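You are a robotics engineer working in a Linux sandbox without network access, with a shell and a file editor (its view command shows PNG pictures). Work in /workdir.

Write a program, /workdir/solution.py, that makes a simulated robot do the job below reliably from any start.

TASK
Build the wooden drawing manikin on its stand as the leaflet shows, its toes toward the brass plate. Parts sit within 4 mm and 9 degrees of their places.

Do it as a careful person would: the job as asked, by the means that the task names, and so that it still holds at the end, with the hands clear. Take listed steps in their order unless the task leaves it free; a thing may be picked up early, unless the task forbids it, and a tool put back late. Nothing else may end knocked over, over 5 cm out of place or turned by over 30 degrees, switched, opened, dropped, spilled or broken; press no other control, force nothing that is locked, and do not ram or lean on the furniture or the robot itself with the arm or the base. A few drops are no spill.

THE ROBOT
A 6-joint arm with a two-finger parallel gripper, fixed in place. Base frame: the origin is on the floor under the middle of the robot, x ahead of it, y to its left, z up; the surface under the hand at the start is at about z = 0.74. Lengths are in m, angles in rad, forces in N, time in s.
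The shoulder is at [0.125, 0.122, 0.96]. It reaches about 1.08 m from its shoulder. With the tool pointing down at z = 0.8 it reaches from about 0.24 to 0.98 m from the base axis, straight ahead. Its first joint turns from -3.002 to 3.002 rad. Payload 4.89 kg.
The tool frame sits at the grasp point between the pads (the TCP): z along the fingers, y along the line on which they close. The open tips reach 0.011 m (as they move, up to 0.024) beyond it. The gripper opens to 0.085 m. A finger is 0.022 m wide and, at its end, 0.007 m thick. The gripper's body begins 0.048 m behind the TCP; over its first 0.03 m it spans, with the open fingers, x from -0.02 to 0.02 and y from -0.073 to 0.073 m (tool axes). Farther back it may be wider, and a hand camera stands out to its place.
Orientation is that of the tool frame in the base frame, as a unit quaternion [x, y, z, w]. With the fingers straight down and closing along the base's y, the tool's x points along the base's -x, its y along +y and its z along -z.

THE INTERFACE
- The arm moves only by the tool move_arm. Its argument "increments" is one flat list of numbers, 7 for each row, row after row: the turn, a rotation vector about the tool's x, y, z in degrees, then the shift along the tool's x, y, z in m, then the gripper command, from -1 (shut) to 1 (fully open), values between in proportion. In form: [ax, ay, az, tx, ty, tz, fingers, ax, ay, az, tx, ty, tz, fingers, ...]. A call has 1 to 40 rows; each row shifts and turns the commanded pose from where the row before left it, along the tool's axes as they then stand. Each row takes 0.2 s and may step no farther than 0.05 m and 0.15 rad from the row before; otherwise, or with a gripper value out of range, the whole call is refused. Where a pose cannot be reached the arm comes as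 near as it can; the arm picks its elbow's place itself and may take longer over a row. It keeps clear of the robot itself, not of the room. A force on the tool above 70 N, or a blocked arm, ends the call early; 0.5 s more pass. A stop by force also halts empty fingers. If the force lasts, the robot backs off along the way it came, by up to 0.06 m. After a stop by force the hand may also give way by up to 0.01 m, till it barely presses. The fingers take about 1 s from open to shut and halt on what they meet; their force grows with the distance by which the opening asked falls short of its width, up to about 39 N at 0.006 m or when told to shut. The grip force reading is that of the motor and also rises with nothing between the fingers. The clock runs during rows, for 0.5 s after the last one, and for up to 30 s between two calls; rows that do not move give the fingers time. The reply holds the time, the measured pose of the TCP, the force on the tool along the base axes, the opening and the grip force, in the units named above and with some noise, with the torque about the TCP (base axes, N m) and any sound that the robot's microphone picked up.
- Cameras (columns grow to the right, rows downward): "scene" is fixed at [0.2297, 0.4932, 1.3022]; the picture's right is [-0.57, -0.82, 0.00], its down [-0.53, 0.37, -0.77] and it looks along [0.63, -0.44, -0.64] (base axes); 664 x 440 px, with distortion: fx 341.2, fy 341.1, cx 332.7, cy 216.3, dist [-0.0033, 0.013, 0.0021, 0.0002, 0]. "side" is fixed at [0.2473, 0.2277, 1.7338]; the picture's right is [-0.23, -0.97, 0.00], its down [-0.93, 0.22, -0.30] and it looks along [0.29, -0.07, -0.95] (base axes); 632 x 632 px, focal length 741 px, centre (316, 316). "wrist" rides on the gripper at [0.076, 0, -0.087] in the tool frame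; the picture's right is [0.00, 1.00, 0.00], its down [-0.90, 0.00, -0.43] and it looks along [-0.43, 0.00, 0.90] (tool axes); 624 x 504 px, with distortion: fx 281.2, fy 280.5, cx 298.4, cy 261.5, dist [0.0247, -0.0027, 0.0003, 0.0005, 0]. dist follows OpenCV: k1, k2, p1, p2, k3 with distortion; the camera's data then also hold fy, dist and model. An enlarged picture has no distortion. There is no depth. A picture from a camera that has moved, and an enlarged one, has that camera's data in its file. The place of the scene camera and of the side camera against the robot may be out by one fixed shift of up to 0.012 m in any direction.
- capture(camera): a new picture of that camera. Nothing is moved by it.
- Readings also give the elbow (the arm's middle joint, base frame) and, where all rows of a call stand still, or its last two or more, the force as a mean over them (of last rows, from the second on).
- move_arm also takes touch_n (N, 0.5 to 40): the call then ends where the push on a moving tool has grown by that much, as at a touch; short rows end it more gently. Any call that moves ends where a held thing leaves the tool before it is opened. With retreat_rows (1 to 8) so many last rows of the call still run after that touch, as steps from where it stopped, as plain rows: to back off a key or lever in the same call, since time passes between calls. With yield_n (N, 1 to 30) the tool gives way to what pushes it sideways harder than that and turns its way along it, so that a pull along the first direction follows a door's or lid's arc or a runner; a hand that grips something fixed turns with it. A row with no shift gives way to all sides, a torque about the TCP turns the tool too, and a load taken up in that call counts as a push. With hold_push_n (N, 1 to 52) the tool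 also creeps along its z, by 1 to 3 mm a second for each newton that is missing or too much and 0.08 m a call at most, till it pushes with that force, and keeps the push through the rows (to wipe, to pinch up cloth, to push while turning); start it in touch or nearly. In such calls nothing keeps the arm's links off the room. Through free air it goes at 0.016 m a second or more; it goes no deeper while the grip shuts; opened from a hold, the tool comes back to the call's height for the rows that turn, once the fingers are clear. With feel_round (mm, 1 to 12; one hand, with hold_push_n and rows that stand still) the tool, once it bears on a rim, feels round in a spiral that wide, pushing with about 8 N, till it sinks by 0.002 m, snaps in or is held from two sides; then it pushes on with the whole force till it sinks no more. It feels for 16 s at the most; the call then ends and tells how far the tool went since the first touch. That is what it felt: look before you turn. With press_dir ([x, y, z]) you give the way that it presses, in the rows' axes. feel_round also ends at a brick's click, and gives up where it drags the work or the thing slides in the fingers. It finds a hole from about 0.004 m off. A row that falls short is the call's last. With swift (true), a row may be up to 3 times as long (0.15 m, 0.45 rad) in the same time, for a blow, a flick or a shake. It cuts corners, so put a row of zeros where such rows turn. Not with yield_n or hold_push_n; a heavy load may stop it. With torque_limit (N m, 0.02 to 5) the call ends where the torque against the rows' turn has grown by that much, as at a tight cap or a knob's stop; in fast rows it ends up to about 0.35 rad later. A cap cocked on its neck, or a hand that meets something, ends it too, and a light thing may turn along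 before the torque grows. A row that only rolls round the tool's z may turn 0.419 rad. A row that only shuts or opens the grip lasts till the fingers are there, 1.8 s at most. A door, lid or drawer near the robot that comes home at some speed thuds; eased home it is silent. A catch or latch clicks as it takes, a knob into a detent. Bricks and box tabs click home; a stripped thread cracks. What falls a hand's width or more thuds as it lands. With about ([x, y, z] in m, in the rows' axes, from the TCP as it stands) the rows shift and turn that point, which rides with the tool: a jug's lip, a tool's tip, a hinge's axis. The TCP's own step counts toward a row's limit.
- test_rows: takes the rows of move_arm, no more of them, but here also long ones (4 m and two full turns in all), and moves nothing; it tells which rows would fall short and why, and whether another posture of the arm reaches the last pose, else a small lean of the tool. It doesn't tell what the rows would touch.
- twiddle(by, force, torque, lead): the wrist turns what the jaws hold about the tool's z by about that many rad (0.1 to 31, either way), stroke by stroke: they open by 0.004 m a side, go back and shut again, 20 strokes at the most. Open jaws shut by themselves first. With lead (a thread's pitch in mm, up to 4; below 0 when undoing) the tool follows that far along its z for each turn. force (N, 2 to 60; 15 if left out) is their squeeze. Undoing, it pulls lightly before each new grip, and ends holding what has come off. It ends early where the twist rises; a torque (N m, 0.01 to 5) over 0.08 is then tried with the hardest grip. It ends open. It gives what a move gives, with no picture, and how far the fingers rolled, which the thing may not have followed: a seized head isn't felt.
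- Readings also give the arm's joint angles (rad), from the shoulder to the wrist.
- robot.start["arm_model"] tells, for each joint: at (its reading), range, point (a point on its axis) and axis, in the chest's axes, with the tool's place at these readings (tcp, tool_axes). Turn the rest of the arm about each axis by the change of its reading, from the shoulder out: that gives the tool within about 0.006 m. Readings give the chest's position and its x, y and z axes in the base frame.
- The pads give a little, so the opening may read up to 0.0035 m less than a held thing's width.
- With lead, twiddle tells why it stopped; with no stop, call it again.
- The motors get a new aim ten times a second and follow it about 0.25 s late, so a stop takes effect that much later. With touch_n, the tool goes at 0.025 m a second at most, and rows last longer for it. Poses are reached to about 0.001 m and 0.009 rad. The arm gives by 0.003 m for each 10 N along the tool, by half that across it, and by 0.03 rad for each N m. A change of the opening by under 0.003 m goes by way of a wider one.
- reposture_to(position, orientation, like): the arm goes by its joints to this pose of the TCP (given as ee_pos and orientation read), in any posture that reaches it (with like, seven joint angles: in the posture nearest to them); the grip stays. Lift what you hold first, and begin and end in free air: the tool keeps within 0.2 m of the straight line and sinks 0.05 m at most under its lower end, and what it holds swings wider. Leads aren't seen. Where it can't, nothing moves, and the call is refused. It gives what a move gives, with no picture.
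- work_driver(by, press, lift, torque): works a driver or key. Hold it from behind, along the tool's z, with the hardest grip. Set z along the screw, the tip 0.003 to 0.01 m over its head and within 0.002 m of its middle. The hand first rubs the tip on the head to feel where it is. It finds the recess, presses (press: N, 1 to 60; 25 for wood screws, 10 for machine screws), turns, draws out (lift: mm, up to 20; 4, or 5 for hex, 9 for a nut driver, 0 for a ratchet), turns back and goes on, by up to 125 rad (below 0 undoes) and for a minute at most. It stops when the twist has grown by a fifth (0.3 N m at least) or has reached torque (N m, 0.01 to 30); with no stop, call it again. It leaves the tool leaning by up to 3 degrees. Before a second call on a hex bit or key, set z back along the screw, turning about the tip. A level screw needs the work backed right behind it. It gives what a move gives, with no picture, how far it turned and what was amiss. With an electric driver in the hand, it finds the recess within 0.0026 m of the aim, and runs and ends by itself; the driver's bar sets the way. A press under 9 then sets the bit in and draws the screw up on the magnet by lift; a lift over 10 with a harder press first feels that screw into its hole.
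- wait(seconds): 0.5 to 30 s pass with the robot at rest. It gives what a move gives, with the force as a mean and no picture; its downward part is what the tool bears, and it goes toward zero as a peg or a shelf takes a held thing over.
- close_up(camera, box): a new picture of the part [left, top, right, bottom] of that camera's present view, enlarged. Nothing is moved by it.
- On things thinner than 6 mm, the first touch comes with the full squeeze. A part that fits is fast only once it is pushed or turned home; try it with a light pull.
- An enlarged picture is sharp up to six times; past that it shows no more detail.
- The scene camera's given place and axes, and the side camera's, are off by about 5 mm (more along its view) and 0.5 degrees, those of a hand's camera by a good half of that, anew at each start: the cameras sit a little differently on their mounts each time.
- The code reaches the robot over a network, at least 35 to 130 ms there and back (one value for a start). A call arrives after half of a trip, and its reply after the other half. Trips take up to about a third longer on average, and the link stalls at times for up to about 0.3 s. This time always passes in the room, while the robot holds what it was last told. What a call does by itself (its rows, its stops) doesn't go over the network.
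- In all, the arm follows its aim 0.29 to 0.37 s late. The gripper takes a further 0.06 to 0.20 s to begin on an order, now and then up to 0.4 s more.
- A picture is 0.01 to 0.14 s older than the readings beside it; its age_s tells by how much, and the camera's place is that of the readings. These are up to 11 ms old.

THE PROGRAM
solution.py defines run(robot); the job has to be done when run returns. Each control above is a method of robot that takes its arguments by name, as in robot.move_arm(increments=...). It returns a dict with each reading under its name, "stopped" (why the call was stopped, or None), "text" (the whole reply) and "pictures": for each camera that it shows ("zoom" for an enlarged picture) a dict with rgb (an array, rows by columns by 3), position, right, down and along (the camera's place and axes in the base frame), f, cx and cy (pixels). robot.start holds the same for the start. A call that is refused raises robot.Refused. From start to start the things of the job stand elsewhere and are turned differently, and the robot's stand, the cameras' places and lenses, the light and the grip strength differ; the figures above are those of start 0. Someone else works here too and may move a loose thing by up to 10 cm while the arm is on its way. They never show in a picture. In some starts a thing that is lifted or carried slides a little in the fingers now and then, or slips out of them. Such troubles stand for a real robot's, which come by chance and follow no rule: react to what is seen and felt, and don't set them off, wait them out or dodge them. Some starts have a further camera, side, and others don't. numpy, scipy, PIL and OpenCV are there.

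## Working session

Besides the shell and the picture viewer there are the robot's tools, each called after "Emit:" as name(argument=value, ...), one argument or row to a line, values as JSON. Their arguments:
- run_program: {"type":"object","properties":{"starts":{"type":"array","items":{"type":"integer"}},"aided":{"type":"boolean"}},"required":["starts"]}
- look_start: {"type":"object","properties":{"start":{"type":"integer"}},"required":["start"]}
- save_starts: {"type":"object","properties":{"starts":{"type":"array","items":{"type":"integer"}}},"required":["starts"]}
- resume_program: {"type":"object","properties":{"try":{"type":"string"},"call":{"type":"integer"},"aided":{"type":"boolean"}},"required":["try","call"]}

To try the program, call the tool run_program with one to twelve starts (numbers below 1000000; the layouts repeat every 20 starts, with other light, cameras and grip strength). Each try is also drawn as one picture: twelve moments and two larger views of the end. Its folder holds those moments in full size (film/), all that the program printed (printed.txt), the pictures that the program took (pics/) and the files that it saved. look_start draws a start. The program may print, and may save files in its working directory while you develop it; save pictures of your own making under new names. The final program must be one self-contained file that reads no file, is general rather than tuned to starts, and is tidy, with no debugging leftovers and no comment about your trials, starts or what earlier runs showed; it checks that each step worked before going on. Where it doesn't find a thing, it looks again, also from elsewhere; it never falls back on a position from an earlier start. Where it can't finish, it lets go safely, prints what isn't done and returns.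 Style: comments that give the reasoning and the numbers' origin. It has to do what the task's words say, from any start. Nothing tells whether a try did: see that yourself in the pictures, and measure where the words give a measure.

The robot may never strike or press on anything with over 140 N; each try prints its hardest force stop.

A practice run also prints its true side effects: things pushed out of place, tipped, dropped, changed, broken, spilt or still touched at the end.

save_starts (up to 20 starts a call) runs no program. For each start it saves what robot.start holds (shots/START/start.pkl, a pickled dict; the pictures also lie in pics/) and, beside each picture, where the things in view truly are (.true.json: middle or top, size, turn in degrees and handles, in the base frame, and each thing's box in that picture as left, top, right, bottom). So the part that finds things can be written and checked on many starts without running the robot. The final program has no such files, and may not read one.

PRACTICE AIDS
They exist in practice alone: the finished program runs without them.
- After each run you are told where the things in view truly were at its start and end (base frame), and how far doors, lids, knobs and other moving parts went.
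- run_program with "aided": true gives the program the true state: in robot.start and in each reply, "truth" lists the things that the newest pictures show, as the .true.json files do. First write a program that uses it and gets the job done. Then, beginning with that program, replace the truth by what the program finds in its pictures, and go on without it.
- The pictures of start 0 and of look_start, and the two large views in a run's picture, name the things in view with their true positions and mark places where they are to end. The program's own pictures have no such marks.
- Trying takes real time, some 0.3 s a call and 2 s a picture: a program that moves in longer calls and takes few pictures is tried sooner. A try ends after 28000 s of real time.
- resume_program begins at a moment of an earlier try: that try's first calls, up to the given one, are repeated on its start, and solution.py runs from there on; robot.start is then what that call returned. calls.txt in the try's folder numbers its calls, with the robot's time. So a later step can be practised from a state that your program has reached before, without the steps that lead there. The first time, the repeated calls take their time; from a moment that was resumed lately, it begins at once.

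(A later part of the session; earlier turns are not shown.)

```bash
cd /workdir; cat src/a_base.py src/b_kin.py src/c_arm.py src/d_shapes.py
```

```text
"""Build the wooden drawing manikin on its stand.

Lengths are in mm and angles in degrees unless a name says otherwise; a pose is a 4 x 4 matrix.
"""
import collections
import contextlib
import functools
import itertools

import cv2
import numpy as np
from scipy.spatial import ConvexHull
from scipy.spatial.transform import Rotation


class Trouble(Exception):
    """A step did not work out; the text says which."""


class NoWay(Trouble):
    """The hand can't get to where it should."""


class Lost(Trouble):
    """A part is not where it was thought to be."""

    def __init__(self, thing, text):
        super().__init__(f"the {thing.kind} {text}")
        self.thing = thing


class Hopeless(Exception):
    """Looking and trying again has not helped."""


# ---------------------------------------------------------------- poses

def frame(turn=np.eye(3), place=(0, 0, 0)):
    pose = np.eye(4)
    pose[:3, :3] = turn
    pose[:3, 3] = place
    return pose


def shift(x, y, z):
    return frame(place=(x, y, z))


def twist(v):
    """The pose with shift v[:3] and rotation vector v[3:] (rad)."""
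    return frame(cv2.Rodrigues(np.asarray(v[3:6], float))[0], v[:3])


def about(axis, degrees):
    v = np.zeros(6)
    v[3 + "xyz".index(axis)] = np.radians(degrees)
    return twist(v)


def upright(place, yaw):
    return shift(*place) @ about("z", yaw)


def inverse(pose):
    return np.linalg.inv(pose)


def moved(pose, points):
    return np.asarray(points, float) @ pose[:3, :3].T + pose[:3, 3]


def rotvec(pose):
    return Rotation.from_matrix(pose[:3, :3]).as_rotvec()


def yaw_of(pose):
    return np.degrees(np.arctan2(pose[1, 0] - pose[0, 1], pose[0, 0] + pose[1, 1]))


def lean_of(pose):
    return np.degrees(np.arccos(np.clip(pose[2, 2], -1, 1)))


def wrapped(degrees, period=360):
    return (degrees + period / 2) % period - period / 2


def apart(a, b):
    """Distance and angle between two poses."""
    step = inverse(a) @ b
    return np.linalg.norm(step[:3, 3]), np.degrees(np.linalg.norm(rotvec(step)))


def unit(v):
    return np.asarray(v, float) / np.linalg.norm(v)


def pointing(azimuth, tilt):
    """The tool pointing down, its camera side toward the azimuth, its body leaning that way by tilt."""
    return about("z", azimuth) @ about("y", tilt) @ about("x", 180)


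def line(a, b, step, turn=7.0):
    """Poses from a (left out) straight to b, no more than step and turn apart."""
    length, angle = apart(a, b)
    count = int(max(1, np.ceil(length / step - 1e-6), np.ceil(angle / turn - 1e-6)))
    spin = rotvec(inverse(a) @ b)
    return [shift(*(b[:3, 3] - a[:3, 3]) * t) @ a @ twist(np.r_[0, 0, 0, spin * t])
            for t in np.arange(1, count + 1) / count]

# ---------------------------------------------------------------- the arm's kinematics

class Kinematics:
    """Closed-form kinematics of the arm in the elbow-up, wrist-down posture in which it starts."""

    def __init__(self, start):
        model = start["arm_model"]
        point, axis = np.array(model["point"]) * 1000, np.array(model["axis"])
        across, outward, tool = axis[1], -axis[5], axis[6]
        tcp = np.array(model["tcp"]) * 1000
        self.chest = frame(Rotation.from_matrix(np.array(start["chest axes"]).T).as_matrix(),
                           np.array(start["chest position"]) * 1000) @ shift(*point[0][:2], point[1][2])
        self.upper = np.linalg.norm(np.cross(point[3] - point[1], across))
        self.fore = np.linalg.norm(np.cross(point[4] - point[3], across))
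        self.offset = (point[5] - point[0]) @ across
        self.wrist = (point[6] - point[5]) @ outward
        self.hand = (tcp - point[5]) @ tool
        # 0.06 rad inside each joint's range leaves room for the small corrections near a goal.
        self.limits = np.delete(np.array(model["range"]), 2, 0) + [0.06, -0.06]

    def joints(self, pose):
        """The six joint angles (rad) for a pose of the TCP, or None if it is out of reach."""
        pose = inverse(self.chest) @ pose
        x, z = pose[:3, 0], pose[:3, 2]
        centre = pose[:3, 3] - self.hand * z
        radius = np.hypot(centre[0], centre[1])
        if radius < self.offset + 50:
            return None
        q1 = np.arctan2(centre[1], centre[0]) - np.arcsin(self.offset / radius)
        ahead, across = np.array([np.cos(q1), np.sin(q1), 0]), np.array([-np.sin(q1), np.cos(q1), 0])
        if abs(across @ z) > 0.9:
            return None
        outward = unit(np.cross(z, across))
        wrist = centre - self.wrist * outward
        r, h = wrist @ ahead, wrist[2]
        bend = (r * r + h * h - self.upper ** 2 - self.fore ** 2) / (2 * self.upper * self.fore)
        if not -1 < bend < np.cos(0.3):   # straighter than 0.3 rad, the arm is nearly singular
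            return None
        q3 = np.arccos(bend)
        q2 = np.arctan2(r, h) - np.arctan2(self.fore * np.sin(q3), self.upper + self.fore * bend)
        if q3 > 2.77 - 0.075 * q2:        # 0.02 rad before test_rows has the wrist meet the arm's own base
            return None
        q4 = q2 + q3 - np.arctan2(-outward[2], outward @ ahead)
        q = np.array([q1, q2, q3, q4, np.arccos(across @ z), np.arctan2(np.cross(x, outward) @ z, -outward @ x)])
        return q if np.all((q > self.limits[:, 0]) & (q < self.limits[:, 1])) else None

    def chain(self, q):
        """The TCP's pose, and the arm's links as (end, end, radius)."""
        turned = self.chest @ about("z", np.degrees(q[0]))
        upper = turned @ about("y", np.degrees(q[1]))
        fore = upper @ shift(0, 0, self.upper) @ about("y", np.degrees(q[2]))
        wrist = fore @ shift(0, self.offset, self.fore) @ about("y", -np.degrees(q[3]))
        hand = wrist @ shift(self.wrist, 0, 0) @ about("x", 90 - np.degrees(q[4])) @ pointing(180 - np.degrees(q[5]), 0)
        # The tubes and joint housings of a UR5e: 40 mm in radius from the forearm on, 58 mm before it.
        links = [(upper, (0, self.offset, 0), (0, self.offset, self.upper), 58),
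                 (fore, (0, -10, 0), (0, self.offset + 20, 0), 58),
                 (fore, (0, 7, 0), (0, 7, self.fore), 42),
                 (fore, (0, -25, self.fore), (0, self.offset, self.fore), 42),
                 (wrist, (-25, 0, 0), (self.wrist, 0, 0), 42),
                 (hand, (0, 0, -25), (0, 0, 70), 42)]
        return hand @ shift(0, 0, self.hand), [(*moved(pose, [a, b]), radius) for pose, a, b, radius in links]

    def swing(self, a, b, step):
        """Poses from a (left out) to b along a straight line in the joints, which never winds a joint past its end."""
        qa, qb = self.joints(a), self.joints(b)
        if qa is None or qb is None:
            return None
        samples = [self.chain(qa + (qb - qa) * t)[0] for t in np.linspace(0, 1, 7)]
        spans = np.array([apart(p, q) for p, q in zip(samples, samples[1:])]).max(0) * 6
        count = int(max(1, np.ceil(spans[0] / step), np.ceil(spans[1] / 8)))
        return [self.chain(qa + (qb - qa) * t)[0] for t in np.arange(1, count) / count] + [b]

# ---------------------------------------------------------------- the arm and its camera

OPEN = 85.0


class View:
    """One undistorted picture of the wrist camera, with the tool's pose and opening as it was taken."""

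    def __init__(self, picture, tool, gap):
        self.rgb, self.tool, self.gap = picture["rgb"], tool, gap
        self.f = picture["f"]
        self.centre = np.array([picture["cx"], picture["cy"]]) - 0.5   # pixel centres lie on whole numbers
        self.size = np.array(self.rgb.shape[1::-1])

    def without(self, cast):
        """Take a colour cast out."""
        self.rgb = np.clip(self.rgb / cast, 0, 255).round().astype(np.uint8)
        return self

    def pixels(self, points):
        """Where points, given in the camera's frame, lie in the picture."""
        return self.f * points[..., :2] / np.maximum(points[..., 2:], 1.0) + self.centre

    def rays(self, pixels):
        return np.c_[(pixels - self.centre) / self.f, np.ones(len(pixels))]


class Arm:
    """Turns lists of poses into the robot's rows, and keeps track of the pose that is commanded."""

    # The arm stays within 1 mm and 0.009 rad of its aim, about evenly spread.
    SCATTER = np.diag([0.5 ** 2] * 3 + [0.004 ** 2] * 3)

    def __init__(self, robot):
        self.robot = robot
        self.kin = Kinematics(robot.start)
        self.note(robot.start)
        self.aim, self.aim_doubt, self.opening = self.pose, self.SCATTER, OPEN
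        self.lens, self.cast = robot.start["pictures"]["wrist"], np.ones(3)
        axes = np.c_[self.lens["right"], self.lens["down"], self.lens["along"]]
        self.mount = inverse(self.pose) @ frame(Rotation.from_matrix(axes).as_matrix(),
                                                np.array(self.lens["position"]) * 1000)

    def note(self, reply):
        self.pose = frame(Rotation.from_quat(reply["orientation"]).as_matrix(), np.array(reply["ee_pos"]) * 1000)
        self.joints = np.delete(reply["joint angles"], 2)   # the third of the seven readings is always 0
        self.gap = reply["finger_gap"] * 1000
        self.force = np.array(reply.get("mean force", reply["force"]))

    def rows(self, poses):
        rows = []
        for before, pose in zip([self.aim] + poses, poses):
            step = inverse(before) @ pose
            rows += [*np.degrees(rotvec(step)), *step[:3, 3] / 1000, self.opening / OPEN * 2 - 1]
        return [float(value) for value in rows]

    def objections(self, poses):
        """Ask the robot, which alone knows its own body and masts: would it fall short of any pose; and of the last?"""
        sampled = poses[::-((len(poses) + 39) // 40)][::-1]
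        text = self.robot.test_rows(increments=self.rows(sampled))["text"]
        return "fall short" in text, f" {len(sampled)} (" in text

    def send(self, poses, **options):
        """One call of move_arm. Tells whether it ended at a touch; any other early end is trouble."""
        reply = self.robot.move_arm(increments=self.rows(poses), **options)
        self.note(reply)
        stopped = reply["stopped"] or next((key for key in reply if "out of reach" in key), None)
        if not stopped:
            back = inverse(poses[-1]) @ self.aim
            carry = np.kron(np.eye(2), back[:3, :3])
            carry[:3, 3:] = np.cross(back[:3, 3], back[:3, :3].T).T
            self.aim, self.aim_doubt = poses[-1], carry @ self.aim_doubt @ carry.T + 0.03 * self.SCATTER
        elif "as much as was asked" in stopped:
            # After a touch the aim lies on the rows' line, as far along as the tool got.
            way = unit(poses[-1][:3, 3] - self.aim[:3, 3] + 1e-9)
            self.aim = shift(*way * (way @ (self.pose[:3, 3] - self.aim[:3, 3]))) @ self.aim
        else:
            self.aim, self.aim_doubt = self.pose, 4 * self.SCATTER
            raise Trouble(f"the arm did not arrive ({stopped})")
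        return bool(stopped)

    def learn_aim(self):
        """Rows are steps from an aim that no reading gives, so a Kalman filter learns it from poses in free air."""
        miss = inverse(self.aim) @ self.pose
        gain = self.aim_doubt @ np.linalg.inv(self.aim_doubt + self.SCATTER)
        self.aim = self.aim @ twist(gain @ np.r_[miss[:3, 3], rotvec(miss)])
        self.aim_doubt = (np.eye(6) - gain) @ self.aim_doubt

    def follow(self, poses, **options):
        """Two still rows at the end make up for the arm's lag of 0.37 s. Tells whether it ended at a touch."""
        poses = poses + [poses[-1]] * 2
        return any(self.send(poses[first:first + 40], **options) for first in range(0, len(poses), 40))

    def travel(self, poses):
        """Go through free air."""
        self.follow(poses)
        self.learn_aim()

    def go(self, goal, step=20):
        self.travel(line(self.aim, goal, step))

    def feel(self, goal, force, step=4):
        """Go straight to goal, unless the push on the tool grows by force (N) first. Tells whether it touched."""
        return self.follow(line(self.aim, goal, step), touch_n=force)

    def rest(self):
        """Stand still for the mean force, which is three times as steady as one reading."""
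        self.note(self.robot.wait(seconds=0.5))

    def fingers(self, opening):
        """A row that only works the fingers lasts till they are there."""
        self.opening = min(opening, OPEN)
        self.send([self.aim])

    def picture(self, box=None):
        height, width = self.lens["rgb"].shape[:2]
        reply = self.robot.close_up(camera="wrist", box=[int(v) for v in box or (0, 0, width, height)])
        return View(reply["pictures"]["zoom"], self.pose, self.gap).without(self.cast)

# ---------------------------------------------------------------- the shapes of the kit
# The sizes were measured from enlarged pictures, to about 0.1 mm. A part's origin is the mouth of its
# socket, its z is up as it sits in the manikin, its x runs from shoulder to shoulder, the toes point to -y.

class Piece:
    """A convex piece of a thing. Edges are looked for only between pieces of different colour."""

    def __init__(self, points, colour):
        self.points, self.colour = np.asarray(points, float), colour
        self.hull = ConvexHull(self.points)
        _, distinct = np.unique(np.round(self.hull.equations, 4), axis=0, return_index=True)
        self.planes = self.hull.equations[distinct]
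        self.middle = (self.points.min(0) + self.points.max(0)) / 2
        self.radius = np.linalg.norm(self.points - self.middle, axis=1).max()

    def entry(self, origin, rays):
        """How far along each ray it is entered; infinite for a miss."""
        slope = rays @ self.planes[:, :3].T
        reach = -(self.planes[:, :3] @ origin + self.planes[:, 3]) / np.where(slope == 0, 1e-12, slope)
        enter = np.where(slope < 0, reach, -np.inf).max(1)
        leave = np.where(slope >= 0, reach, np.inf).min(1)
        return np.where((enter < leave) & (enter > 0), enter, np.inf)

    def skin(self, spacing):
        """Points all over its surface, about spacing apart."""
        points = []
        for corners in self.points[self.hull.simplices]:
            count = int(np.ceil(1.5 * np.linalg.norm(corners - np.roll(corners, 1, 0), axis=1).max() / spacing))
            i, j = np.triu_indices(count + 1)
            points.append(np.c_[i, j - i, count - j] / count @ corners)
        points = np.vstack([self.points] + points)
        return points[np.unique(np.floor(points / spacing), axis=0, return_index=True)[1]]


class Shape:
    def __init__(self, pieces, spacing=2.5):
        self.pieces = pieces
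        self.corners = np.vstack([piece.points for piece in pieces])
        self.cloud = np.vstack([piece.skin(spacing) for piece in pieces])
        self.low, self.high = self.corners.min(0), self.corners.max(0)
        self.middle, self.radius = (self.low + self.high) / 2, np.linalg.norm(self.high - self.low) / 2
        volumes = [piece.hull.volume for piece in pieces]
        self.mass_centre = np.average([piece.points.mean(0) for piece in pieces], axis=0, weights=volumes)


def turned(rings, colour="wood", at=np.eye(4), sides=32, squareness=2.0):
    """A piece through rings (z, radius) or (z, half width, half depth)."""
    angle = np.arange(sides) * 2 * np.pi / sides
    c, s = np.cos(angle), np.sin(angle)
    scale = (abs(c) ** squareness + abs(s) ** squareness) ** (-1 / squareness)
    points = [np.c_[ring[1] * c * scale, ring[-1] * s * scale, np.full(sides, ring[0])] for ring in rings]
    return Piece(moved(at, np.vstack(points)), colour)


def block(rings, colour="wood", at=np.eye(4)):
    """A piece through rectangles (z, half width, half depth)."""
    return Piece(moved(at, [(i * x, j * y, z) for z, x, y in rings for i in (1, -1) for j in (1, -1)]), colour)


def peg(z, x=0):
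    return turned([(z - 1, 3), (z + 8.2, 3), (z + 10, 1.6)], at=shift(x, 0, 0), sides=16)


def slot(z):
    return block([(z - 0.1, 2.25, 5.25), (z + 0.02, 2.25, 5.25)], "hole")


def sideways(z):
    return shift(0, 0, z) @ about("y", 90)


def stand_shape():
    pieces = [turned([(0, 70), (16, 70), (20, 65)], "dark", shift(0, -6, 0), sides=48),
              block([(20, 19.7, 5.7), (20.6, 19.7, 5.7)], "brass", shift(0, -56, 0)),
              block([(20, 2, 5), (229, 2, 5), (233, 0.6, 3)], "steel")]
    for x in (-16, 16):
        pieces += [block([(20, 4, 6), (24, 4, 6), (26, 3.3, 5.3)], at=shift(x, -19, 0)),
                   turned([(20, 3), (48, 3), (50, 1.6)], "steel", shift(x, 0, 0), sides=16)]
    return Shape(pieces, 3.0)


def chest_shape():
    pieces = [turned([(0, 18.9, 12.1), (13.9, 24.2, 14.2), (33.1, 28.7, 16.65), (39.2, 28.8, 16.95),
                      (46.2, 25.3, 15)], squareness=2.6),
              turned([(46, 6.7), (57.15, 6.7)]), peg(57.15)]
    for side in (-1, 1):
        pieces += [turned([(23.3, 4.3), (26, 8.4), (29.7, 10.36), (34.07, 10.96)], at=shift(42 * side, 0, 0)),
                   block([(32, 4, 2.77), (42.6, 4, 2.77), (44.1, 3, 1.77)], at=shift(42 * side, 0, 0)),
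                   turned([(25 * side, 4.5), (35 * side, 4.5)], at=sideways(29.2), sides=16)]
    return Shape(pieces)


LEAFLET_LEAN = np.tan(np.radians(30))


def leaflet_shape():
    """An A3 page that leans back toward +y from the middle of its foot, and its prop: a tent with open ends."""
    sides = [((0, 7), (148.5, 264), "paper"), ((150, 262), (191, 0), "none"), ((1, 0), (191, 0), "none")]
    return Shape([Piece([(x, y + d, z + d) for x in (-210, 210) for y, z in ends for d in (0, 1)], colour)
                  for *ends, colour in sides], 8.0)


SOLE = [(4.8, 11.8), (8.8, 6.9), (10.8, -27.1), (5.75, -34.9)]
SHAPES = {
    "stand": stand_shape(),
    "foot": Shape([Piece([(side * x, y, z) for x, y in SOLE for side in (1, -1) for z in (0, 11.7)], "wood"),
                   turned([(11, 6), (13.5, 8), (16.4, 8.5), (18.9, 8.06), (20, 7.05)]),
                   turned([(19.9, 3.2), (20.02, 3.2)], "hole", sides=16)]),
    "shin": Shape([turned([(0, 7.3), (3, 7.5), (33.4, 9.7), (44.3, 9.2), (46.1, 7.1)]),
                   turned([(46, 6.3), (49, 8.76), (52.5, 9.83), (56.1, 9.15), (58, 7.6)]), peg(58)]),
    "thigh": Shape([turned([(0, 9.27), (3.2, 9.98), (38.1, 12.36), (46.2, 11.25), (48.3, 8.7)]),
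                    turned([(48.2, 7.5), (51.35, 10.08), (54.4, 11.02), (58.3, 10), (60, 8.14)], "dark"), peg(60)]),
    "pelvis": Shape([turned([(0, 28.1, 14.7), (2.8, 28.7, 16.06), (11.2, 28.95, 16.1), (24, 25.2, 14),
                             (28, 19.7, 10.9)], squareness=2.6), slot(28)]),
    "waist ball": Shape([turned([(0, 9.6), (3.7, 12.1), (9, 13.2), (14, 12.15), (18, 9.5)]), slot(18)]),
    "chest": chest_shape(),
    "head": Shape([turned([(0, 7.17), (4.5, 10.26), (12.4, 12.8), (21.85, 14.3), (30, 13.45), (36, 10.54),
                           (39.2, 6), (40, 2.5)])]),
    "upper arm": Shape([turned([(0, 10.5), (2.7, 10.96), (8.2, 10.4), (11.95, 8.4), (13.7, 6.35), (15.66, 1.64)]),
                        turned([(8, 5.8), (16, 7.5), (36, 7.5), (47, 5.64)], at=sideways(7.62), sides=24),
                        turned([(0, 5.1), (3.1, 7.5), (8.4, 8.33), (14.57, 6.6)], at=shift(52, 0, 0)),
                        peg(14.57, 52)]),
    "forearm": Shape([turned([(0, 6.9), (2, 7.06), (13.9, 7.43), (33.8, 5.83), (35.9, 3.93)]),
                      turned([(35.8, 3.3), (38.3, 5.25), (40.8, 3.65)]),
                      turned([(40.8, 4.2, 2.8), (45.7, 7.8, 3.7), (52.7, 8.5, 3.7), (60.9, 7, 2.9), (65, 3, 1.06)],
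                             sides=24)]),
    "rack": Shape([block([(0, 90, 60), (12, 90, 60)], "blue")], 4.0),
    "leaflet": leaflet_shape(),
}


EITHER_WAY, ROUND = (0, 180), range(0, 360, 15)
# The turns about its own z after which a part looks and fits the same.
ALIKE = {"foot": [0], "shin": ROUND, "thigh": ROUND, "pelvis": EITHER_WAY, "waist ball": EITHER_WAY,
         "chest": EITHER_WAY, "head": ROUND, "upper arm": [0], "forearm": EITHER_WAY}


# The ways in which a part can lie: which of its axes is then roughly up. Its first is the way that it sits.
LYING = {"foot": ["+z", "+x", "-x", "-z"], "shin": ["+z", "+y"], "thigh": ["+z", "+y"], "pelvis": ["+z", "+y", "-z"],
         "waist ball": ["+z", "+y", "+x"], "chest": ["+z", "+y"], "head": ["+z", "+y"],
         "upper arm": ["+z", "+y", "-y"], "forearm": ["+z", "+y"]}


@functools.cache
def rests(kind):
    """The poses in which a part lies still on the plane z = 0, its centre of mass over the origin."""
    shape, poses = SHAPES[kind], []
    corners = shape.corners - shape.mass_centre
    for sign, axis in LYING[kind]:
        up = np.eye(3)["xyz".index(axis)] * (1 if sign == "+" else -1)
        pose = frame(Rotation.align_vectors([[0, 0, 1]], [up])[0].as_matrix())
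        for _ in range(100):   # tip it by half degrees for as long as that lowers it more than a facet's edge would
            pose = max([shift(0, 0, 0.002) @ pose] + [about(tip, angle) @ pose for tip in "xy" for angle in (-0.5, 0.5)],
                       key=lambda tipped: moved(tipped, corners)[:, 2].min())
            pose[:3, 3] = 0
        poses.append(shift(0, 0, -moved(pose, corners)[:, 2].min()) @ pose @ shift(*-shape.mass_centre))
    return poses


# Let go with this tilt, a part drops into its rest: about half the angle at which it would tip the other way.
RIGHTS_ITSELF = {"foot": 27, "pelvis": 25, "waist ball": 22, "upper arm": 25, "chest": 10, "head": 8}


def landings(kind, rest):
    """The poses on the plane z = 0 in which a part may be let go so as to end in rest."""
    tilt = RIGHTS_ITSELF.get(kind)
    poses = [rest] + [rest @ about(axis, sign * tilt) for axis in "xy" for sign in (1, -1) if tilt and abs(rest[2, "xy".index(axis)]) < 0.5]
    return [shift(0, 0, -moved(pose, SHAPES[kind].corners)[:, 2].min()) @ pose for pose in poses]


class Thing:
    """A shape at a pose in the base frame."""

    def __init__(self, kind, pose):
        self.kind, self.shape, self.pose = kind, SHAPES[kind], pose

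    @property
    def middle(self):
        return moved(self.pose, self.shape.middle)

    @property
    def corners(self):
        return moved(self.pose, self.shape.corners)


def fingertip(gap):
    """How far the tips reach beyond the TCP: the fingers swing on links 57.5 mm long, from 11 mm when open."""
    return np.sqrt(57.5 ** 2 - (gap / 2 - 5.5) ** 2) - 33


def hand_boxes(gap):
    """The hand as boxes (low corner, high corner) in the tool frame, for its half at y > 0."""
    tip, pad = fingertip(gap), gap / 2
    return np.array([[(-11, pad, tip - 38), (11, pad + 7.5, tip)],                  # pad
                     [(-11, pad + 5, tip - 38), (11, pad + 13, tip - 8)],           # back of the finger
                     [(-14, pad + 1, tip - 55), (14, pad + 31, tip - 36)],          # knuckle
                     [(-20, pad / 2 + 3, -70), (20, pad + 16, tip - 48)],           # inner link
                     [(-14, pad, -95), (14, 56 + 0.4 * pad, tip - 55)],             # outer link
                     [(-20, -1, -95), (20, 40, -48)],                               # palm
                     [(-38, -1, -175), (38, 42, -78)],                              # body
                     [(-56, -1, -128), (-30, 20, -78)],                             # box on its back
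                     [(30, -1, -140), (102, 20, -80)]])                             # camera and bracket


@functools.cache
def finger_pieces(gap):
    """What of the hand its own camera can see, a little oversize."""
    pieces = []
    for low, high in hand_boxes(gap)[:6] + np.array([[-1], [1]]):
        corners = np.array(list(itertools.product(*zip(low, high))))
        pieces += [Piece(corners * [1, side, 1], "hand") for side in (1, -1)]
    return pieces
```

```bash
cd /workdir; cat src/f_plan.py src/i_hand.py
```

```text
# ---------------------------------------------------------------- keeping clear of things

FAR = 30.0          # clearances are worked out only up to this
CARRY_HEIGHT = 80   # on its way the hand stays this far over the table: over the tallest loose part, wherever it is
CARRY_STEP = 20     # for each row of 0.2 s with a part in the fingers
CUBE = np.array(list(itertools.product((-1, 1), repeat=3)))


def box_distance(points, boxes):
    """The least distance from any of the points to any of the boxes (low corner, high corner)."""
    points = points[np.all((points > boxes[:, 0].min(0) - FAR) & (points < boxes[:, 1].max(0) + FAR), axis=1)]
    if not len(points):
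        return FAR
    outside = np.maximum(np.maximum(boxes[:, :1] - points, points - boxes[:, 1:]), 0)
    return min(FAR, np.sqrt((outside ** 2).sum(2).min()))


def segment_distance(points, a, b):
    share = np.clip((points - a) @ (b - a) / ((b - a) @ (b - a)), 0, 1)
    return np.linalg.norm(points - a - share[..., None] * (b - a), axis=-1)


def box_corners(boxes):
    return (boxes.mean(1)[:, None] + CUBE * (boxes[:, 1:] - boxes[:, :1]) / 2).reshape(-1, 3)


def hand_corners(tool, gap, load=None):
    """The corners of the boxes round the hand and its load, in the base frame."""
    half = box_corners(hand_boxes(gap))
    return moved(tool, np.vstack([half, half * (1, -1, 1)] + ([moved(load.grip, box_corners(load.box))] if load else [])))


def hand_bottom(tool, gap, load=None):
    return hand_corners(tool, gap, load)[:, 2].min()


class Load:
    """A part in the fingers: grip is its pose in the tool frame."""

    def __init__(self, thing, grip, gap):
        self.thing, self.grip, self.gap = thing, grip, gap
        self.likeness = None
        self.box = np.array([[thing.shape.low, thing.shape.high]])


class Room:
    """What is known to stand on the table, and ways for the arm between those things."""

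    def __init__(self, kin):
        self.kin = kin
        self.table = 740.0   # as the robot's description gives it, till the stand has been measured
        self.things = []
        self.built = []      # of these, the stand and what is on it
        self.stand = self.rack = self.leaflet = None

    def clearance(self, tool, gap, load=None, but=None, going_up=False):
        """The room left round arm, hand and load; negative out of reach. With going_up, what is lower doesn't count."""
        q = self.kin.joints(tool)
        if q is None:
            return -1.0
        links, boxes, bottom = self.kin.chain(q)[1], hand_boxes(gap), hand_bottom(tool, gap, load)
        # The robot keeps hand and wrist about 200 mm from its own column, and would fall short of such a pose.
        column = moved(tool, [(0, 0, 0), (100, 0, -100), (0, 0, -self.kin.hand)]) - self.kin.chest[:3, 3]
        if np.hypot(column[:, 0], column[:, 1]).min() < 215 or hand_bottom(tool, gap) < self.table + 0.5:
            return -1.0
        least = FAR
        if self.leaflet:
            # The wall may be right behind the leaflet's prop, and need not be quite parallel to it.
            ends = [moved(tool, (60, 0, -110))] + [end for link in links[2:] for end in link[:2]]
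            least = min(least, 170 - 45 - moved(inverse(self.leaflet.pose), ends)[:, 1].max())
        for thing in self.things:
            if thing is but or (load and thing is load.thing):
                continue
            middle, reach = thing.middle, thing.shape.radius + FAR
            near_links = [link for link in links if segment_distance(middle, *link[:2]) < reach + link[2]]
            if not near_links and np.linalg.norm(middle - moved(tool, (0, 0, -60))) > reach + 135:
                continue
            cloud = moved(thing.pose, thing.shape.cloud)
            if going_up:
                cloud = cloud[cloud[:, 2] > bottom - 0.8]
            if not len(cloud):
                continue
            points = moved(inverse(tool), cloud)
            if load:
                least = min(least, box_distance(moved(inverse(load.grip), points), load.box))
            points[:, 1] = np.abs(points[:, 1])
            least = min(least, box_distance(points, boxes))
            for a, b, radius in near_links:
                least = min(least, segment_distance(cloud[::3], a, b).min() - radius - 10)
        return least

    def keeps_off(self, tool, gap):
        """Whether the hand would be clear of the stand even if someone had shifted it by 100 mm."""
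        points = hand_corners(tool, gap) - self.stand.pose[:3, 3]
        built = np.vstack([thing.corners for thing in self.built]) - self.stand.pose[:3, 3]
        built = built[built[:, 2] > points[:, 2].min() - 15]
        if not len(built):
            return True
        points = points[points[:, 2] < built[:, 2].max() + 15]
        return np.hypot(points[:, 0], points[:, 1]).min() > np.hypot(built[:, 0], built[:, 1]).max() + 115

    def passable(self, tool, gap, load=None):
        return hand_bottom(tool, gap, load) > self.table + CARRY_HEIGHT - 5 and self.clearance(tool, gap, load) > 18

    def way_out(self, corners, gap, load, step):
        """The poses through corners, of which the first may be close to things and the last is in open space; or None.
        A pause at each corner keeps the lagging arm from cutting it."""
        if not self.passable(corners[-1], gap, load):
            return None
        left = self.clearance(corners[0], gap, load, going_up=True)
        least, poses = np.clip(left / 2, 0.5, 10), [corners[0]]
        grace = 25 if left < 1 else 0   # the way that it has to get clear of what it touches at first
        for a, b in zip(corners, corners[1:]):
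            length, gone = apart(a, b)[0], 0
            while gone < length - 1:
                # Steps of little more than the room that is left can't jump the rod.
                gone = min(length, gone + max(left, 0) + 3)
                left = self.clearance(shift(*(b - a)[:3, 3] * gone / length) @ a, gap, load, going_up=b[2, 3] > a[2, 3] - 1)
                if left <= (least if gone > grace else -0.5):
                    return None
            if length > 1:
                poses, grace = poses + line(a, b, step) + [b] * 2, 0
        return poses

    def exits(self, pose, top, gap):
        """Ways for the empty hand from pose to open space at the height top: straight up, or first a little away
        from the stand; and then as far from the stand as is needed."""
        away = unit((moved(pose, (0, 0, -80)) - self.stand.pose[:3, 3]) * (1, 1, 0) + 1e-6)
        inward = unit((self.kin.chest[:3, 3] - pose[:3, 3]) * (1, 1, 0))
        for aside in (pose, shift(*away * 60) @ pose):
            # Far out, the arm gets higher only by drawing in.
            lifts = [shift(*inward * distance + (0, 0, max(0, top - pose[2, 3]))) @ aside for distance in range(0, 200, 20)]
            raised = next((lift for lift in lifts if self.kin.joints(lift) is not None), pose)
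            outs = [shift(*away * distance) @ raised for distance in range(0, 240, 30)]
            outside = next((out for out in outs if self.keeps_off(out, gap)), None)
            way = outside is not None and self.way_out([pose, aside, raised, outside], gap, None, 45)
            if way:
                yield way

    def swings(self, a, b):
        """Ways from a to b: one swing of the joints, or two that go wider round the robot's column."""
        direct = self.kin.swing(a, b, 45)
        if direct:
            yield direct
            middle = direct[len(direct) // 2]
            middle = shift(*unit((middle[:3, 3] - self.kin.chest[:3, 3]) * (1, 1, 0)) * 130) @ middle
            halves = self.kin.swing(a, middle, 45), self.kin.swing(middle, b, 45)
            if all(halves):
                yield halves[0] + halves[1]

    def routes(self, start, goal, gaps):
        """Clear ways for the empty hand, the lowest first. Each is two lists of poses: through open space, and in
        to the goal. gaps are the fingers' openings for the two."""
        for top in np.arange(min(start[2, 3], goal[2, 3]), self.table + 560, 35):
            outs = list(self.exits(start, top, gaps[0]))
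            ins = list(self.exits(goal, top, gaps[1])) if outs else []
            for out, back in itertools.product(outs, ins):
                for across in self.swings(out[-1], back[-1]):
                    if all(self.keeps_off(pose, gaps[0]) and self.passable(pose, gaps[0]) for pose in across):
                        yield out[1:] + across, back[-2::-1]

    def glide(self, a, b, via, load):
        """Clear poses that take the load level and straight from a over the points via to b; or None.
        The hand turns as in a swing of the joints."""
        qa, qb, middle = self.kin.joints(a), self.kin.joints(b), moved(load.grip, load.thing.shape.middle)
        corners = np.array([moved(a, middle)[:2], *via, moved(b, middle)[:2]])
        lengths = np.r_[0, np.cumsum(np.linalg.norm(np.diff(corners, axis=0), axis=1))]
        count = max(len(self.kin.swing(a, b, 45)), int(lengths[-1] / CARRY_STEP) + 1)
        bottom, poses = hand_bottom(a, load.gap, load), [a]
        for share in np.arange(1, count + 1) / count:
            turn = frame(self.kin.chain(qa + (qb - qa) * share)[0][:3, :3])
            place = [np.interp(share * lengths[-1], lengths, values) for values in corners.T] - moved(turn, middle)[:2]
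            pose = shift(*place, bottom - hand_bottom(turn, load.gap, load)) @ turn
            if not self.passable(pose, load.gap, load) or np.abs(self.kin.joints(pose) - self.kin.joints(poses[-1])).max() > 0.5:
                return None
            poses += line(poses[-1], pose, 1.5 * CARRY_STEP)
        return poses[1:]

    def carries(self, start, goal, load):
        """Clear ways with a part in the fingers, as routes gives them. A part that falls from high up or near the
        table's front edge ends on the floor, so those come first that are low, short and not in front of the stand."""
        gap, stand = load.gap, self.stand.pose[:2, 3]
        front = -self.leaflet.pose[:2, 1]
        around = [moved(about("z", angle), (1, 0, 0))[:2] for angle in range(0, 360, 30)]
        offsets = [np.zeros(2)] + [way * distance for distance in (50, 100, 160) for way in around]
        vias = [[]] + [[stand + way * distance] for distance in (90, 130, 180) for way in around]
        bottoms = [hand_bottom(pose, gap, load) for pose in (start, goal)]

        def corners(end, top, offset):
            """From the start (0) or the goal (1): up and then aside, or aside and then down."""
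            pose, rise = (start, goal)[end], top - bottoms[end]
            return [pose, shift(0, 0, rise) @ pose if rise > 30 else shift(*offset, 0) @ pose, shift(*offset, rise) @ pose]

        @functools.cache
        def way_out(end, top, index):
            pose, corner, last = corners(end, top, offsets[index])
            under = shift(*offsets[index], 0) @ pose   # for a hand that has an arm of the manikin over it
            return self.way_out([pose, corner, last], gap, load, CARRY_STEP) \
                or index and self.way_out([pose, under, last], gap, load, CARRY_STEP)

        def risk(points):
            points = np.array(points)
            weights = points[:, 2] - self.table + 2 * np.maximum(0, (points[:, :2] - stand) @ front)
            return np.linalg.norm(np.diff(points, axis=0), axis=1) @ (weights[1:] + weights[:-1])

        plans = []
        for top in [self.table + CARRY_HEIGHT + more for more in (0, 40, 100, 170, 240, 320)] + bottoms:
            out = next(filter(None, (way_out(0, top, index) for index in range(len(offsets)))), None)
            for index, offset in enumerate(offsets if out else []):
                last = [pose[:3, 3] for pose in corners(1, top, offset)[::-1]]
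                plans += [(risk([start[:3, 3], out[-1][:3, 3], *[(*point, last[0][2]) for point in via], *last]),
                           out, top, index, via) for via in vias]
        for _, out, top, index, via in sorted(plans, key=lambda plan: plan[0]):
            back = way_out(1, top, index)
            across = back and self.glide(out[-1], back[-1], via, load)
            if across:
                yield out[1:] + across, back[-2::-1]


# ---------------------------------------------------------------- choosing a grip

def across(*headings):
    """Frames whose y is a closing line square to a part's z, at these headings; with none given, at any."""
    return [about("z", heading + 90) for heading in headings or range(0, 180, 15)]


ENDWISE = [about("x", 90)]   # along a part's z: good only for moving one that has fallen over out into the open
# Where a part may be gripped: (the point between the pads, its width there, the closing lines, a cost).
# Flat or long faces come first, as they turn a part square to the pads and keep it from tipping. No grip on a foot
# has its socket off the closing line: the push on the pin would swing it round between the pads.
GRIP_SITES = {
    "foot": [((0, -11.55, 8), 46.7, across(90), 0), ((0, -11.55, 2.5), 46.7, across(90), 30),
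             ((0, 0, 16.4), 17, across(*range(45, 150, 15)), 45), ((0, 0, 10), 20, ENDWISE, 40)],
    "shin": [((0, 0, 43), 19.6, across(), 0), ((0, 0, 34), 68, ENDWISE, 60)],
    "thigh": [((0, 0, 36), 24.7, across(), 0), ((0, 0, 35), 70, ENDWISE, 60)],
    "pelvis": [((0, 0, 9), 32.2, across(90), 0), ((0, 0, 9), 57.9, across(0), 40), ((0, 0, 14), 28, ENDWISE, 0)],
    "waist ball": [((0, 0, 9), 26.4, across(90), 0), ((0, 0, 9), 26.4, across(), 20), ((0, 0, 9), 18, ENDWISE, 0)],
    "chest": [((0, 0, 35), 33.9, across(90), 0), ((0, 0, 52), 13.4, across(0), 90), ((0, 0, 33.6), 67.2, ENDWISE, 60)],
    "head": [((0, 0, 22), 28.6, across(), 0), ((0, 0, 20), 40, ENDWISE, 40)],
    "upper arm": [((26, 0, 7.6), 15, across(90), 0), ((0, 0, 6), 21.9, across(75, 90, 105), 30),
                  ((24.7, 0, 7), 71.3, across(0), 70), ((26, 0, 7.6), 15, ENDWISE, 0)],
    "forearm": [((0, 0, 22), 14.9, across(90), 0), ((0, 0, 22), 14.9, across(60, 75, 105, 120), 10),
                ((0, 0, 16), 14.9, across(), 40), ((0, 0, 32.5), 65, [about("x", 85.5), about("x", 94.5)], 60)],   # it lies aslant by 4.5
}
PITCHES = sorted({*range(-180, 180, 10), *range(-135, 180, 90), -35, 35})
TIP_CLEARANCE = 1.8   # of the fingertips over what a part stands on: the arm's 1 mm of error, and some to spare


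class Grip:
    """A way to hold a part: tool is the TCP's pose in the part's frame."""

    def __init__(self, tool, width, cost):
        self.tool, self.width, self.cost = tool, width, cost


def pad_spots(width):
    """Where on the pads a site may lie, as (cost, x, z) in the tool frame, the best first. Their middle, 5 mm beyond
    the TCP, holds best; but near the table only their lower corner gets to the site."""
    spots = []
    for x, inset in itertools.product((0, -3, 3, -6, 6, -8, 8, -10, 10), np.arange(1, fingertip(width) - 5)):
        z, cost = fingertip(width) - inset, 0.1 * x ** 2 + 12 * max(0, 3 - min(inset, 11 - abs(x)))
        spots.append((np.hypot(2 * x, z - 5) + cost / 3, cost, x, z))
    return [spot[1:] for spot in sorted(spots)]


def grips(thing, end):
    """All the grips that suit a part both as it lies and in the pose end, whatever stands around it."""
    shape, poses = thing.shape, (thing.pose, end)
    ups = np.array([pose[2, :3] for pose in poses])
    for site, width, lines, cost in GRIP_SITES[thing.kind]:
        boxes, heights = hand_boxes(width + 2), (ups @ (site - shape.corners).T).max(1)
        corners, spots = hand_corners(np.eye(4), width - 2), np.array(pad_spots(width))
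        for closing, side, pitch in itertools.product(lines, (0, 180), PITCHES):
            incline = np.abs(ups @ closing[:3, 1]).max()
            if incline > 0.6:
                continue
            turn = closing @ pointing(side, pitch)
            tool_ups = ups @ turn[:3, :3]
            slants = np.degrees(np.arccos(np.clip(-tool_ups[:, 2], -1, 1)))
            if slants.max() > 52:
                continue
            lifts = TIP_CLEARANCE - heights - (tool_ups @ corners.T).min(1)
            extra, taken = 0.015 * np.mean(slants ** 2) + 150 * incline, []
            for spot_cost, x, z in spots[np.all(spots[:, 1:] @ tool_ups[:, ::2].T <= -lifts, axis=1)]:
                if any(np.hypot(x - other_x, z - other_z) < 7 for other_x, other_z in taken):
                    continue
                tool = shift(*site) @ turn @ shift(-x, 0, -z)
                points = moved(inverse(tool), shape.cloud)
                points[:, 1] = np.abs(points[:, 1])
                if box_distance(points, boxes[:3]) > 0.2 and box_distance(points, boxes[3:]) > 2.5:
                    yield Grip(tool, width, cost + extra + spot_cost + 25 * bool(taken))
                    # Only a part that has fallen over may lie where there is room just for the pads' tips or edges.
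                    if lean_of(thing.pose) < 5:
                        break
                    taken.append((x, z))


def along_pads(tool, rise):
    """The pose higher by rise that open fingers get to without touching what is between them."""
    way = (0, 0, 1) - tool[2, 1] * tool[:3, 1]
    return shift(*way * rise / way[2]) @ tool


def crowding(clearance):
    """The cost of little room: 2 mm is the least that the arm's error allows, 12 mm is as good as free."""
    return 100 * np.exp(-clearance / 3.5) if clearance > 2 else np.inf


# ---------------------------------------------------------------- handling parts

SLACK = 9.0   # the fingers open this much wider than a part to go round it or to let it go


class Handler(Lookout):
    """Chooses grips, and picks parts up, carries them and sets them down."""

    def __init__(self, robot):
        super().__init__(robot)
        self.misses = []   # poses of the tool at which something has failed

    def free_spots(self, room_needed):
        """Places on the table with that much room round them, in among the things and so well inside its edges."""
        room = self.room
        things = [thing for thing in room.things if not (self.load and thing is self.load.thing)]
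        corners = [thing.middle for thing in things] + [moved(room.leaflet.pose, (x, -60, 0)) for x in (-200, 0, 200)]
        spots = [a * t + b * (1 - t) for a, b in itertools.combinations(corners, 2) for t in (0.2, 0.35, 0.5, 0.65, 0.8)]
        cloud = np.vstack([moved(thing.pose, thing.shape.cloud[::5])[:, :2] for thing in things])
        free = []
        for spot in sorted(spots, key=lambda spot: np.linalg.norm((spot - room.stand.middle)[:2])):
            if np.linalg.norm(cloud - spot[:2], axis=1).min() > room_needed \
                    and all(np.linalg.norm(other[:2] - spot[:2]) > 50 for other in free):
                free.append(np.r_[spot[:2], room.table])
        return free

    def resting_places(self, kind, count):
        """Frames on the table, turned every way, in which there is room for a part."""
        return [upright(spot, yaw) for spot in self.free_spots(SHAPES[kind].radius + 30)[:count] for yaw in range(0, 360, 30)]

    # ------------------------------------------------------------ choosing

    def room_cost(self, tool, width, thing, leeway=0):
        """The cost of having the hand at tool, shut on thing and open round it; infinite where it can't be."""
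        if lean_of(tool @ about("x", 180)) > 56:
            return np.inf
        there, above = self.room.kin.joints(tool), self.room.kin.joints(along_pads(tool, 70))
        if there is None or above is None:
            return np.inf
        cost = 0
        for rise, gap in ((0, width + SLACK), (0, width), (30, width + SLACK), (70, width + SLACK)):
            cost = max(cost, crowding(self.room.clearance(along_pads(tool, rise), gap, but=thing, going_up=True) + leeway))
            if cost == np.inf:
                return cost
        tried = sum(np.hypot(*(tool - miss)[:2, 3]) < 20 and apart(tool, miss)[1] < 25 for miss in self.misses)
        # Near the ends of their ranges, the elbow and the last joint would leave no room for corrections.
        return cost + 60 * tried + 200 * max(0, there[2] - 2.55, above[2] - 2.55) + 20 * max(0, abs(above[5]) - 2.6)

    def best_grip(self, thing, ends):
        """The best (cost, grip, end) for taking thing to one of the poses in ends, or None."""
        joints, known, best = self.room.kin.joints, {}, None

        def cost_at(tool, width):
            key = (np.round(tool, 2) + 0.0).tobytes()
            if key not in known:
                known[key] = self.room_cost(tool, width, thing)
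            return known[key]

        for grip in sorted(grips(thing, ends[0]), key=lambda grip: grip.cost) if ends else []:
            if best and grip.cost >= best[0]:
                break
            start = thing.pose @ grip.tool
            cost = grip.cost + cost_at(start, grip.width)
            if cost == np.inf or (best and cost >= best[0]):
                continue
            for end in ends:
                total = cost + cost_at(end @ grip.tool, grip.width)
                if total < np.inf:
                    total += np.abs(joints(end @ grip.tool) - joints(start)).max()
                    if best is None or total < best[0]:
                        best = total, grip, end
        return best

    def best_end(self, ends):
        """The one of ends to which the part, as it lies in the fingers, is best taken; or None.
        The grip is known by now, so 1 mm less of room will do."""
        load, joints = self.load, self.room.kin.joints
        costs = [self.room_cost(end @ inverse(load.grip), load.gap, load.thing, 1) for end in ends]
        costs = [cost + 3 * np.abs(joints(end @ inverse(load.grip)) - self.arm.joints).max()
                 if cost < np.inf else cost for cost, end in zip(costs, ends)]
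        return ends[np.argmin(costs)] if min(costs, default=np.inf) < np.inf else None

    def last_grips(self, kind, goal, thing=None):
        """The grips on an upright part that suit the pose goal, as (cost, grip), the best first."""
        found = [(grip.cost + self.room_cost(goal @ grip.tool, grip.width, thing), grip)
                 for grip in grips(Thing(kind, np.eye(4)), goal)]
        return sorted(found, key=lambda pair: pair[0])

    def halfway(self, thing, goal):
        """For a part that can't be taken straight to goal: a (cost, grip, end) that sets it down in the open, as
        near to upright as can be, and so turned that a good grip can take it on from there."""
        kind = thing.kind
        # Near the stand if it can be, but there the manikin may be in the arm's way.
        for count, rest in itertools.product((4, 14), sorted(rests(kind), key=lean_of)):
            onward = [(grip.cost, grip) for better in rests(kind) if lean_of(better) < lean_of(rest) - 30
                      for end in landings(kind, better) for grip in grips(Thing(kind, rest), end)]
            onward = sorted(onward or self.last_grips(kind, goal, thing), key=lambda pair: pair[0])[:4]
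            suitable = [place for place in self.resting_places(kind, count) if any(
                self.room_cost(place @ rest @ grip.tool, grip.width, thing) < 10
                for cost, grip in onward if cost < onward[0][0] + 15)]
            plans = [self.best_grip(thing, [place @ end for place in suitable]) for end in landings(kind, rest)]
            if any(plans):
                return min(filter(None, plans), key=lambda plan: plan[0])
        return None

    def allow_brushing(self, thing):
        """The leaflet is light and gives way to a finger. So if a part lies against it, keep 5 mm less off it."""
        leaflet = self.room.leaflet
        way = min(moved(leaflet.pose, leaflet.shape.cloud) - thing.middle, key=np.linalg.norm)
        if np.linalg.norm(way) < 30:
            leaflet.pose = shift(*unit((leaflet.middle - thing.middle) * (1, 1, 0)) * 5) @ leaflet.pose

    # ------------------------------------------------------------ picking and carrying

    def load_has_slid(self):
        """Whether the part has slid in the fingers since the last look. If so, put its new grip on record."""
        arm, load = self.arm, self.load
        if arm.gap < load.gap - 6:
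            raise Trouble(f"the {load.thing.kind} is no longer held")
        view = self.zoom((moved(arm.pose @ load.grip, load.thing.shape.corners[::3])[:, None] + CUBE * 5).reshape(-1, 3))
        grip = load.likeness.new_grip(view) if load.likeness else load.grip
        if grip is not None:
            load.grip, load.likeness = grip, Likeness(view, arm.mount, load.thing, grip)
        load.thing.pose = arm.pose @ load.grip
        return grip is not None

    def reach(self, goal_now, opening=None):
        """Go to the pose that goal_now() gives. It is asked anew if the stand is shifted or the load slides."""
        arm, room = self.arm, self.room
        for _ in range(8):
            goal = goal_now()
            if self.load and np.all(np.less(apart(arm.aim, goal), (30, 25))):
                across, inward = [], line(arm.aim, goal, 6)
            elif way := self.way_to(goal, opening):
                across, inward = way
            else:
                self.misses.append(goal)
                if np.allclose(goal_now(), goal):
                    break
                continue
            # The hand stops for a look before it comes near the stand, before it goes in, and at the goal.
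            far = len(list(itertools.takewhile(lambda pose: room.keeps_off(pose, arm.gap), across)))
            for leg in (across[:far], across[far:], inward):
                if leg is inward and opening:
                    arm.fingers(opening)
                if leg:
                    arm.travel(leg)
                    slid = self.load and self.load_has_slid()
                    if not room.keeps_off(goal, arm.gap) and self.stand_has_moved() or slid:
                        break
            else:
                return
        raise NoWay("there is no clear way")

    def over(self, thing, grip):
        """The pose above a grip from which the camera sees the part between the open fingers."""
        tool = thing.pose @ grip.tool
        top = max(thing.corners[:, 2].max() + 15, self.room.table + CARRY_HEIGHT)
        return along_pads(tool, top - hand_bottom(tool, grip.width))

    def take(self, thing, grip):
        """Take hold of a part where it lies."""
        arm = self.arm
        self.reach(lambda: self.over(thing, grip), grip.width + SLACK)
        fit = self.refit(thing, [self.zoom(thing.corners)], 3)
        if fit.match < 0.55:
            raise Lost(thing, "is not where it was")
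        thing.pose = fit.change @ thing.pose
        above, tool = self.over(thing, grip), thing.pose @ grip.tool
        arm.go(above)
        blocked = arm.feel(tool, 6)
        if not blocked:
            arm.fingers(0)
        if blocked or abs(arm.gap - grip.width) > 3:
            arm.fingers(grip.width + SLACK)
            arm.go(above, 10)
            raise Lost(thing, "was not caught between the fingers")
        # The pads centre the part between them and turn it square; along them it stays where it stood.
        x, _, z = (inverse(arm.pose) @ tool)[:3, 3]
        self.load = Load(thing, shift(x, 0, z) @ inverse(grip.tool), arm.gap)
        self.load_has_slid()

    def lift(self, height=16):
        """Slowly, which draws a limb off its 10 mm peg on the rack."""
        self.arm.go(shift(0, 0, height) @ self.arm.aim, 4)

    # ------------------------------------------------------------ setting down

    def let_go(self, end):
        arm, load = self.arm, self.load
        arm.fingers(load.gap + SLACK)
        self.load, load.thing.pose = None, end
        # Up, till the fingertips are past the part and the camera sees all of it.
        arm.go(along_pads(arm.aim, max(35, load.thing.corners[:, 2].max() + 6 - hand_bottom(arm.aim, arm.gap))), 9)

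    def set_down(self, ends):
        """Put the part on the table, in the best of the poses in ends."""
        arm, load, end = self.arm, self.load, None

        def hover():
            nonlocal end
            end = self.best_end(ends)
            if end is None:
                raise NoWay(f"the {load.thing.kind} has slid too far in the fingers")
            return shift(0, 0, 25) @ end @ inverse(load.grip)

        self.reach(hover)
        tool = end @ inverse(load.grip)
        arm.feel(shift(0, 0, -6) @ tool, 2, 2)
        self.let_go(shift(*(arm.pose[:3, 3] - tool[:3, 3]) * (1, 1, 0)) @ end)

    def put_aside(self):
        """Put the part on the table in the most upright way that its grip allows; else just as it hangs.
        If there is no way even to that, put it on what is right below it."""
        arm, thing = self.arm, self.load.thing
        lowest = min(thing.corners[:, 2].min(), hand_bottom(arm.pose, arm.gap) - TIP_CLEARANCE)
        ways = [end for rest in sorted(rests(thing.kind), key=lean_of) for end in landings(thing.kind, rest)]
        places = self.resting_places(thing.kind, 6)
        for way in ways + [shift(*-thing.middle[:2], -lowest) @ thing.pose]:
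            ends = [place @ way for place in places]
            if self.best_end(ends) is not None:
                with contextlib.suppress(NoWay):
                    return self.set_down(ends)
        arm.feel(shift(0, 0, self.room.table - hand_bottom(arm.aim, arm.gap, self.load)) @ arm.aim, 2)
        self.let_go(arm.pose @ self.load.grip)
```

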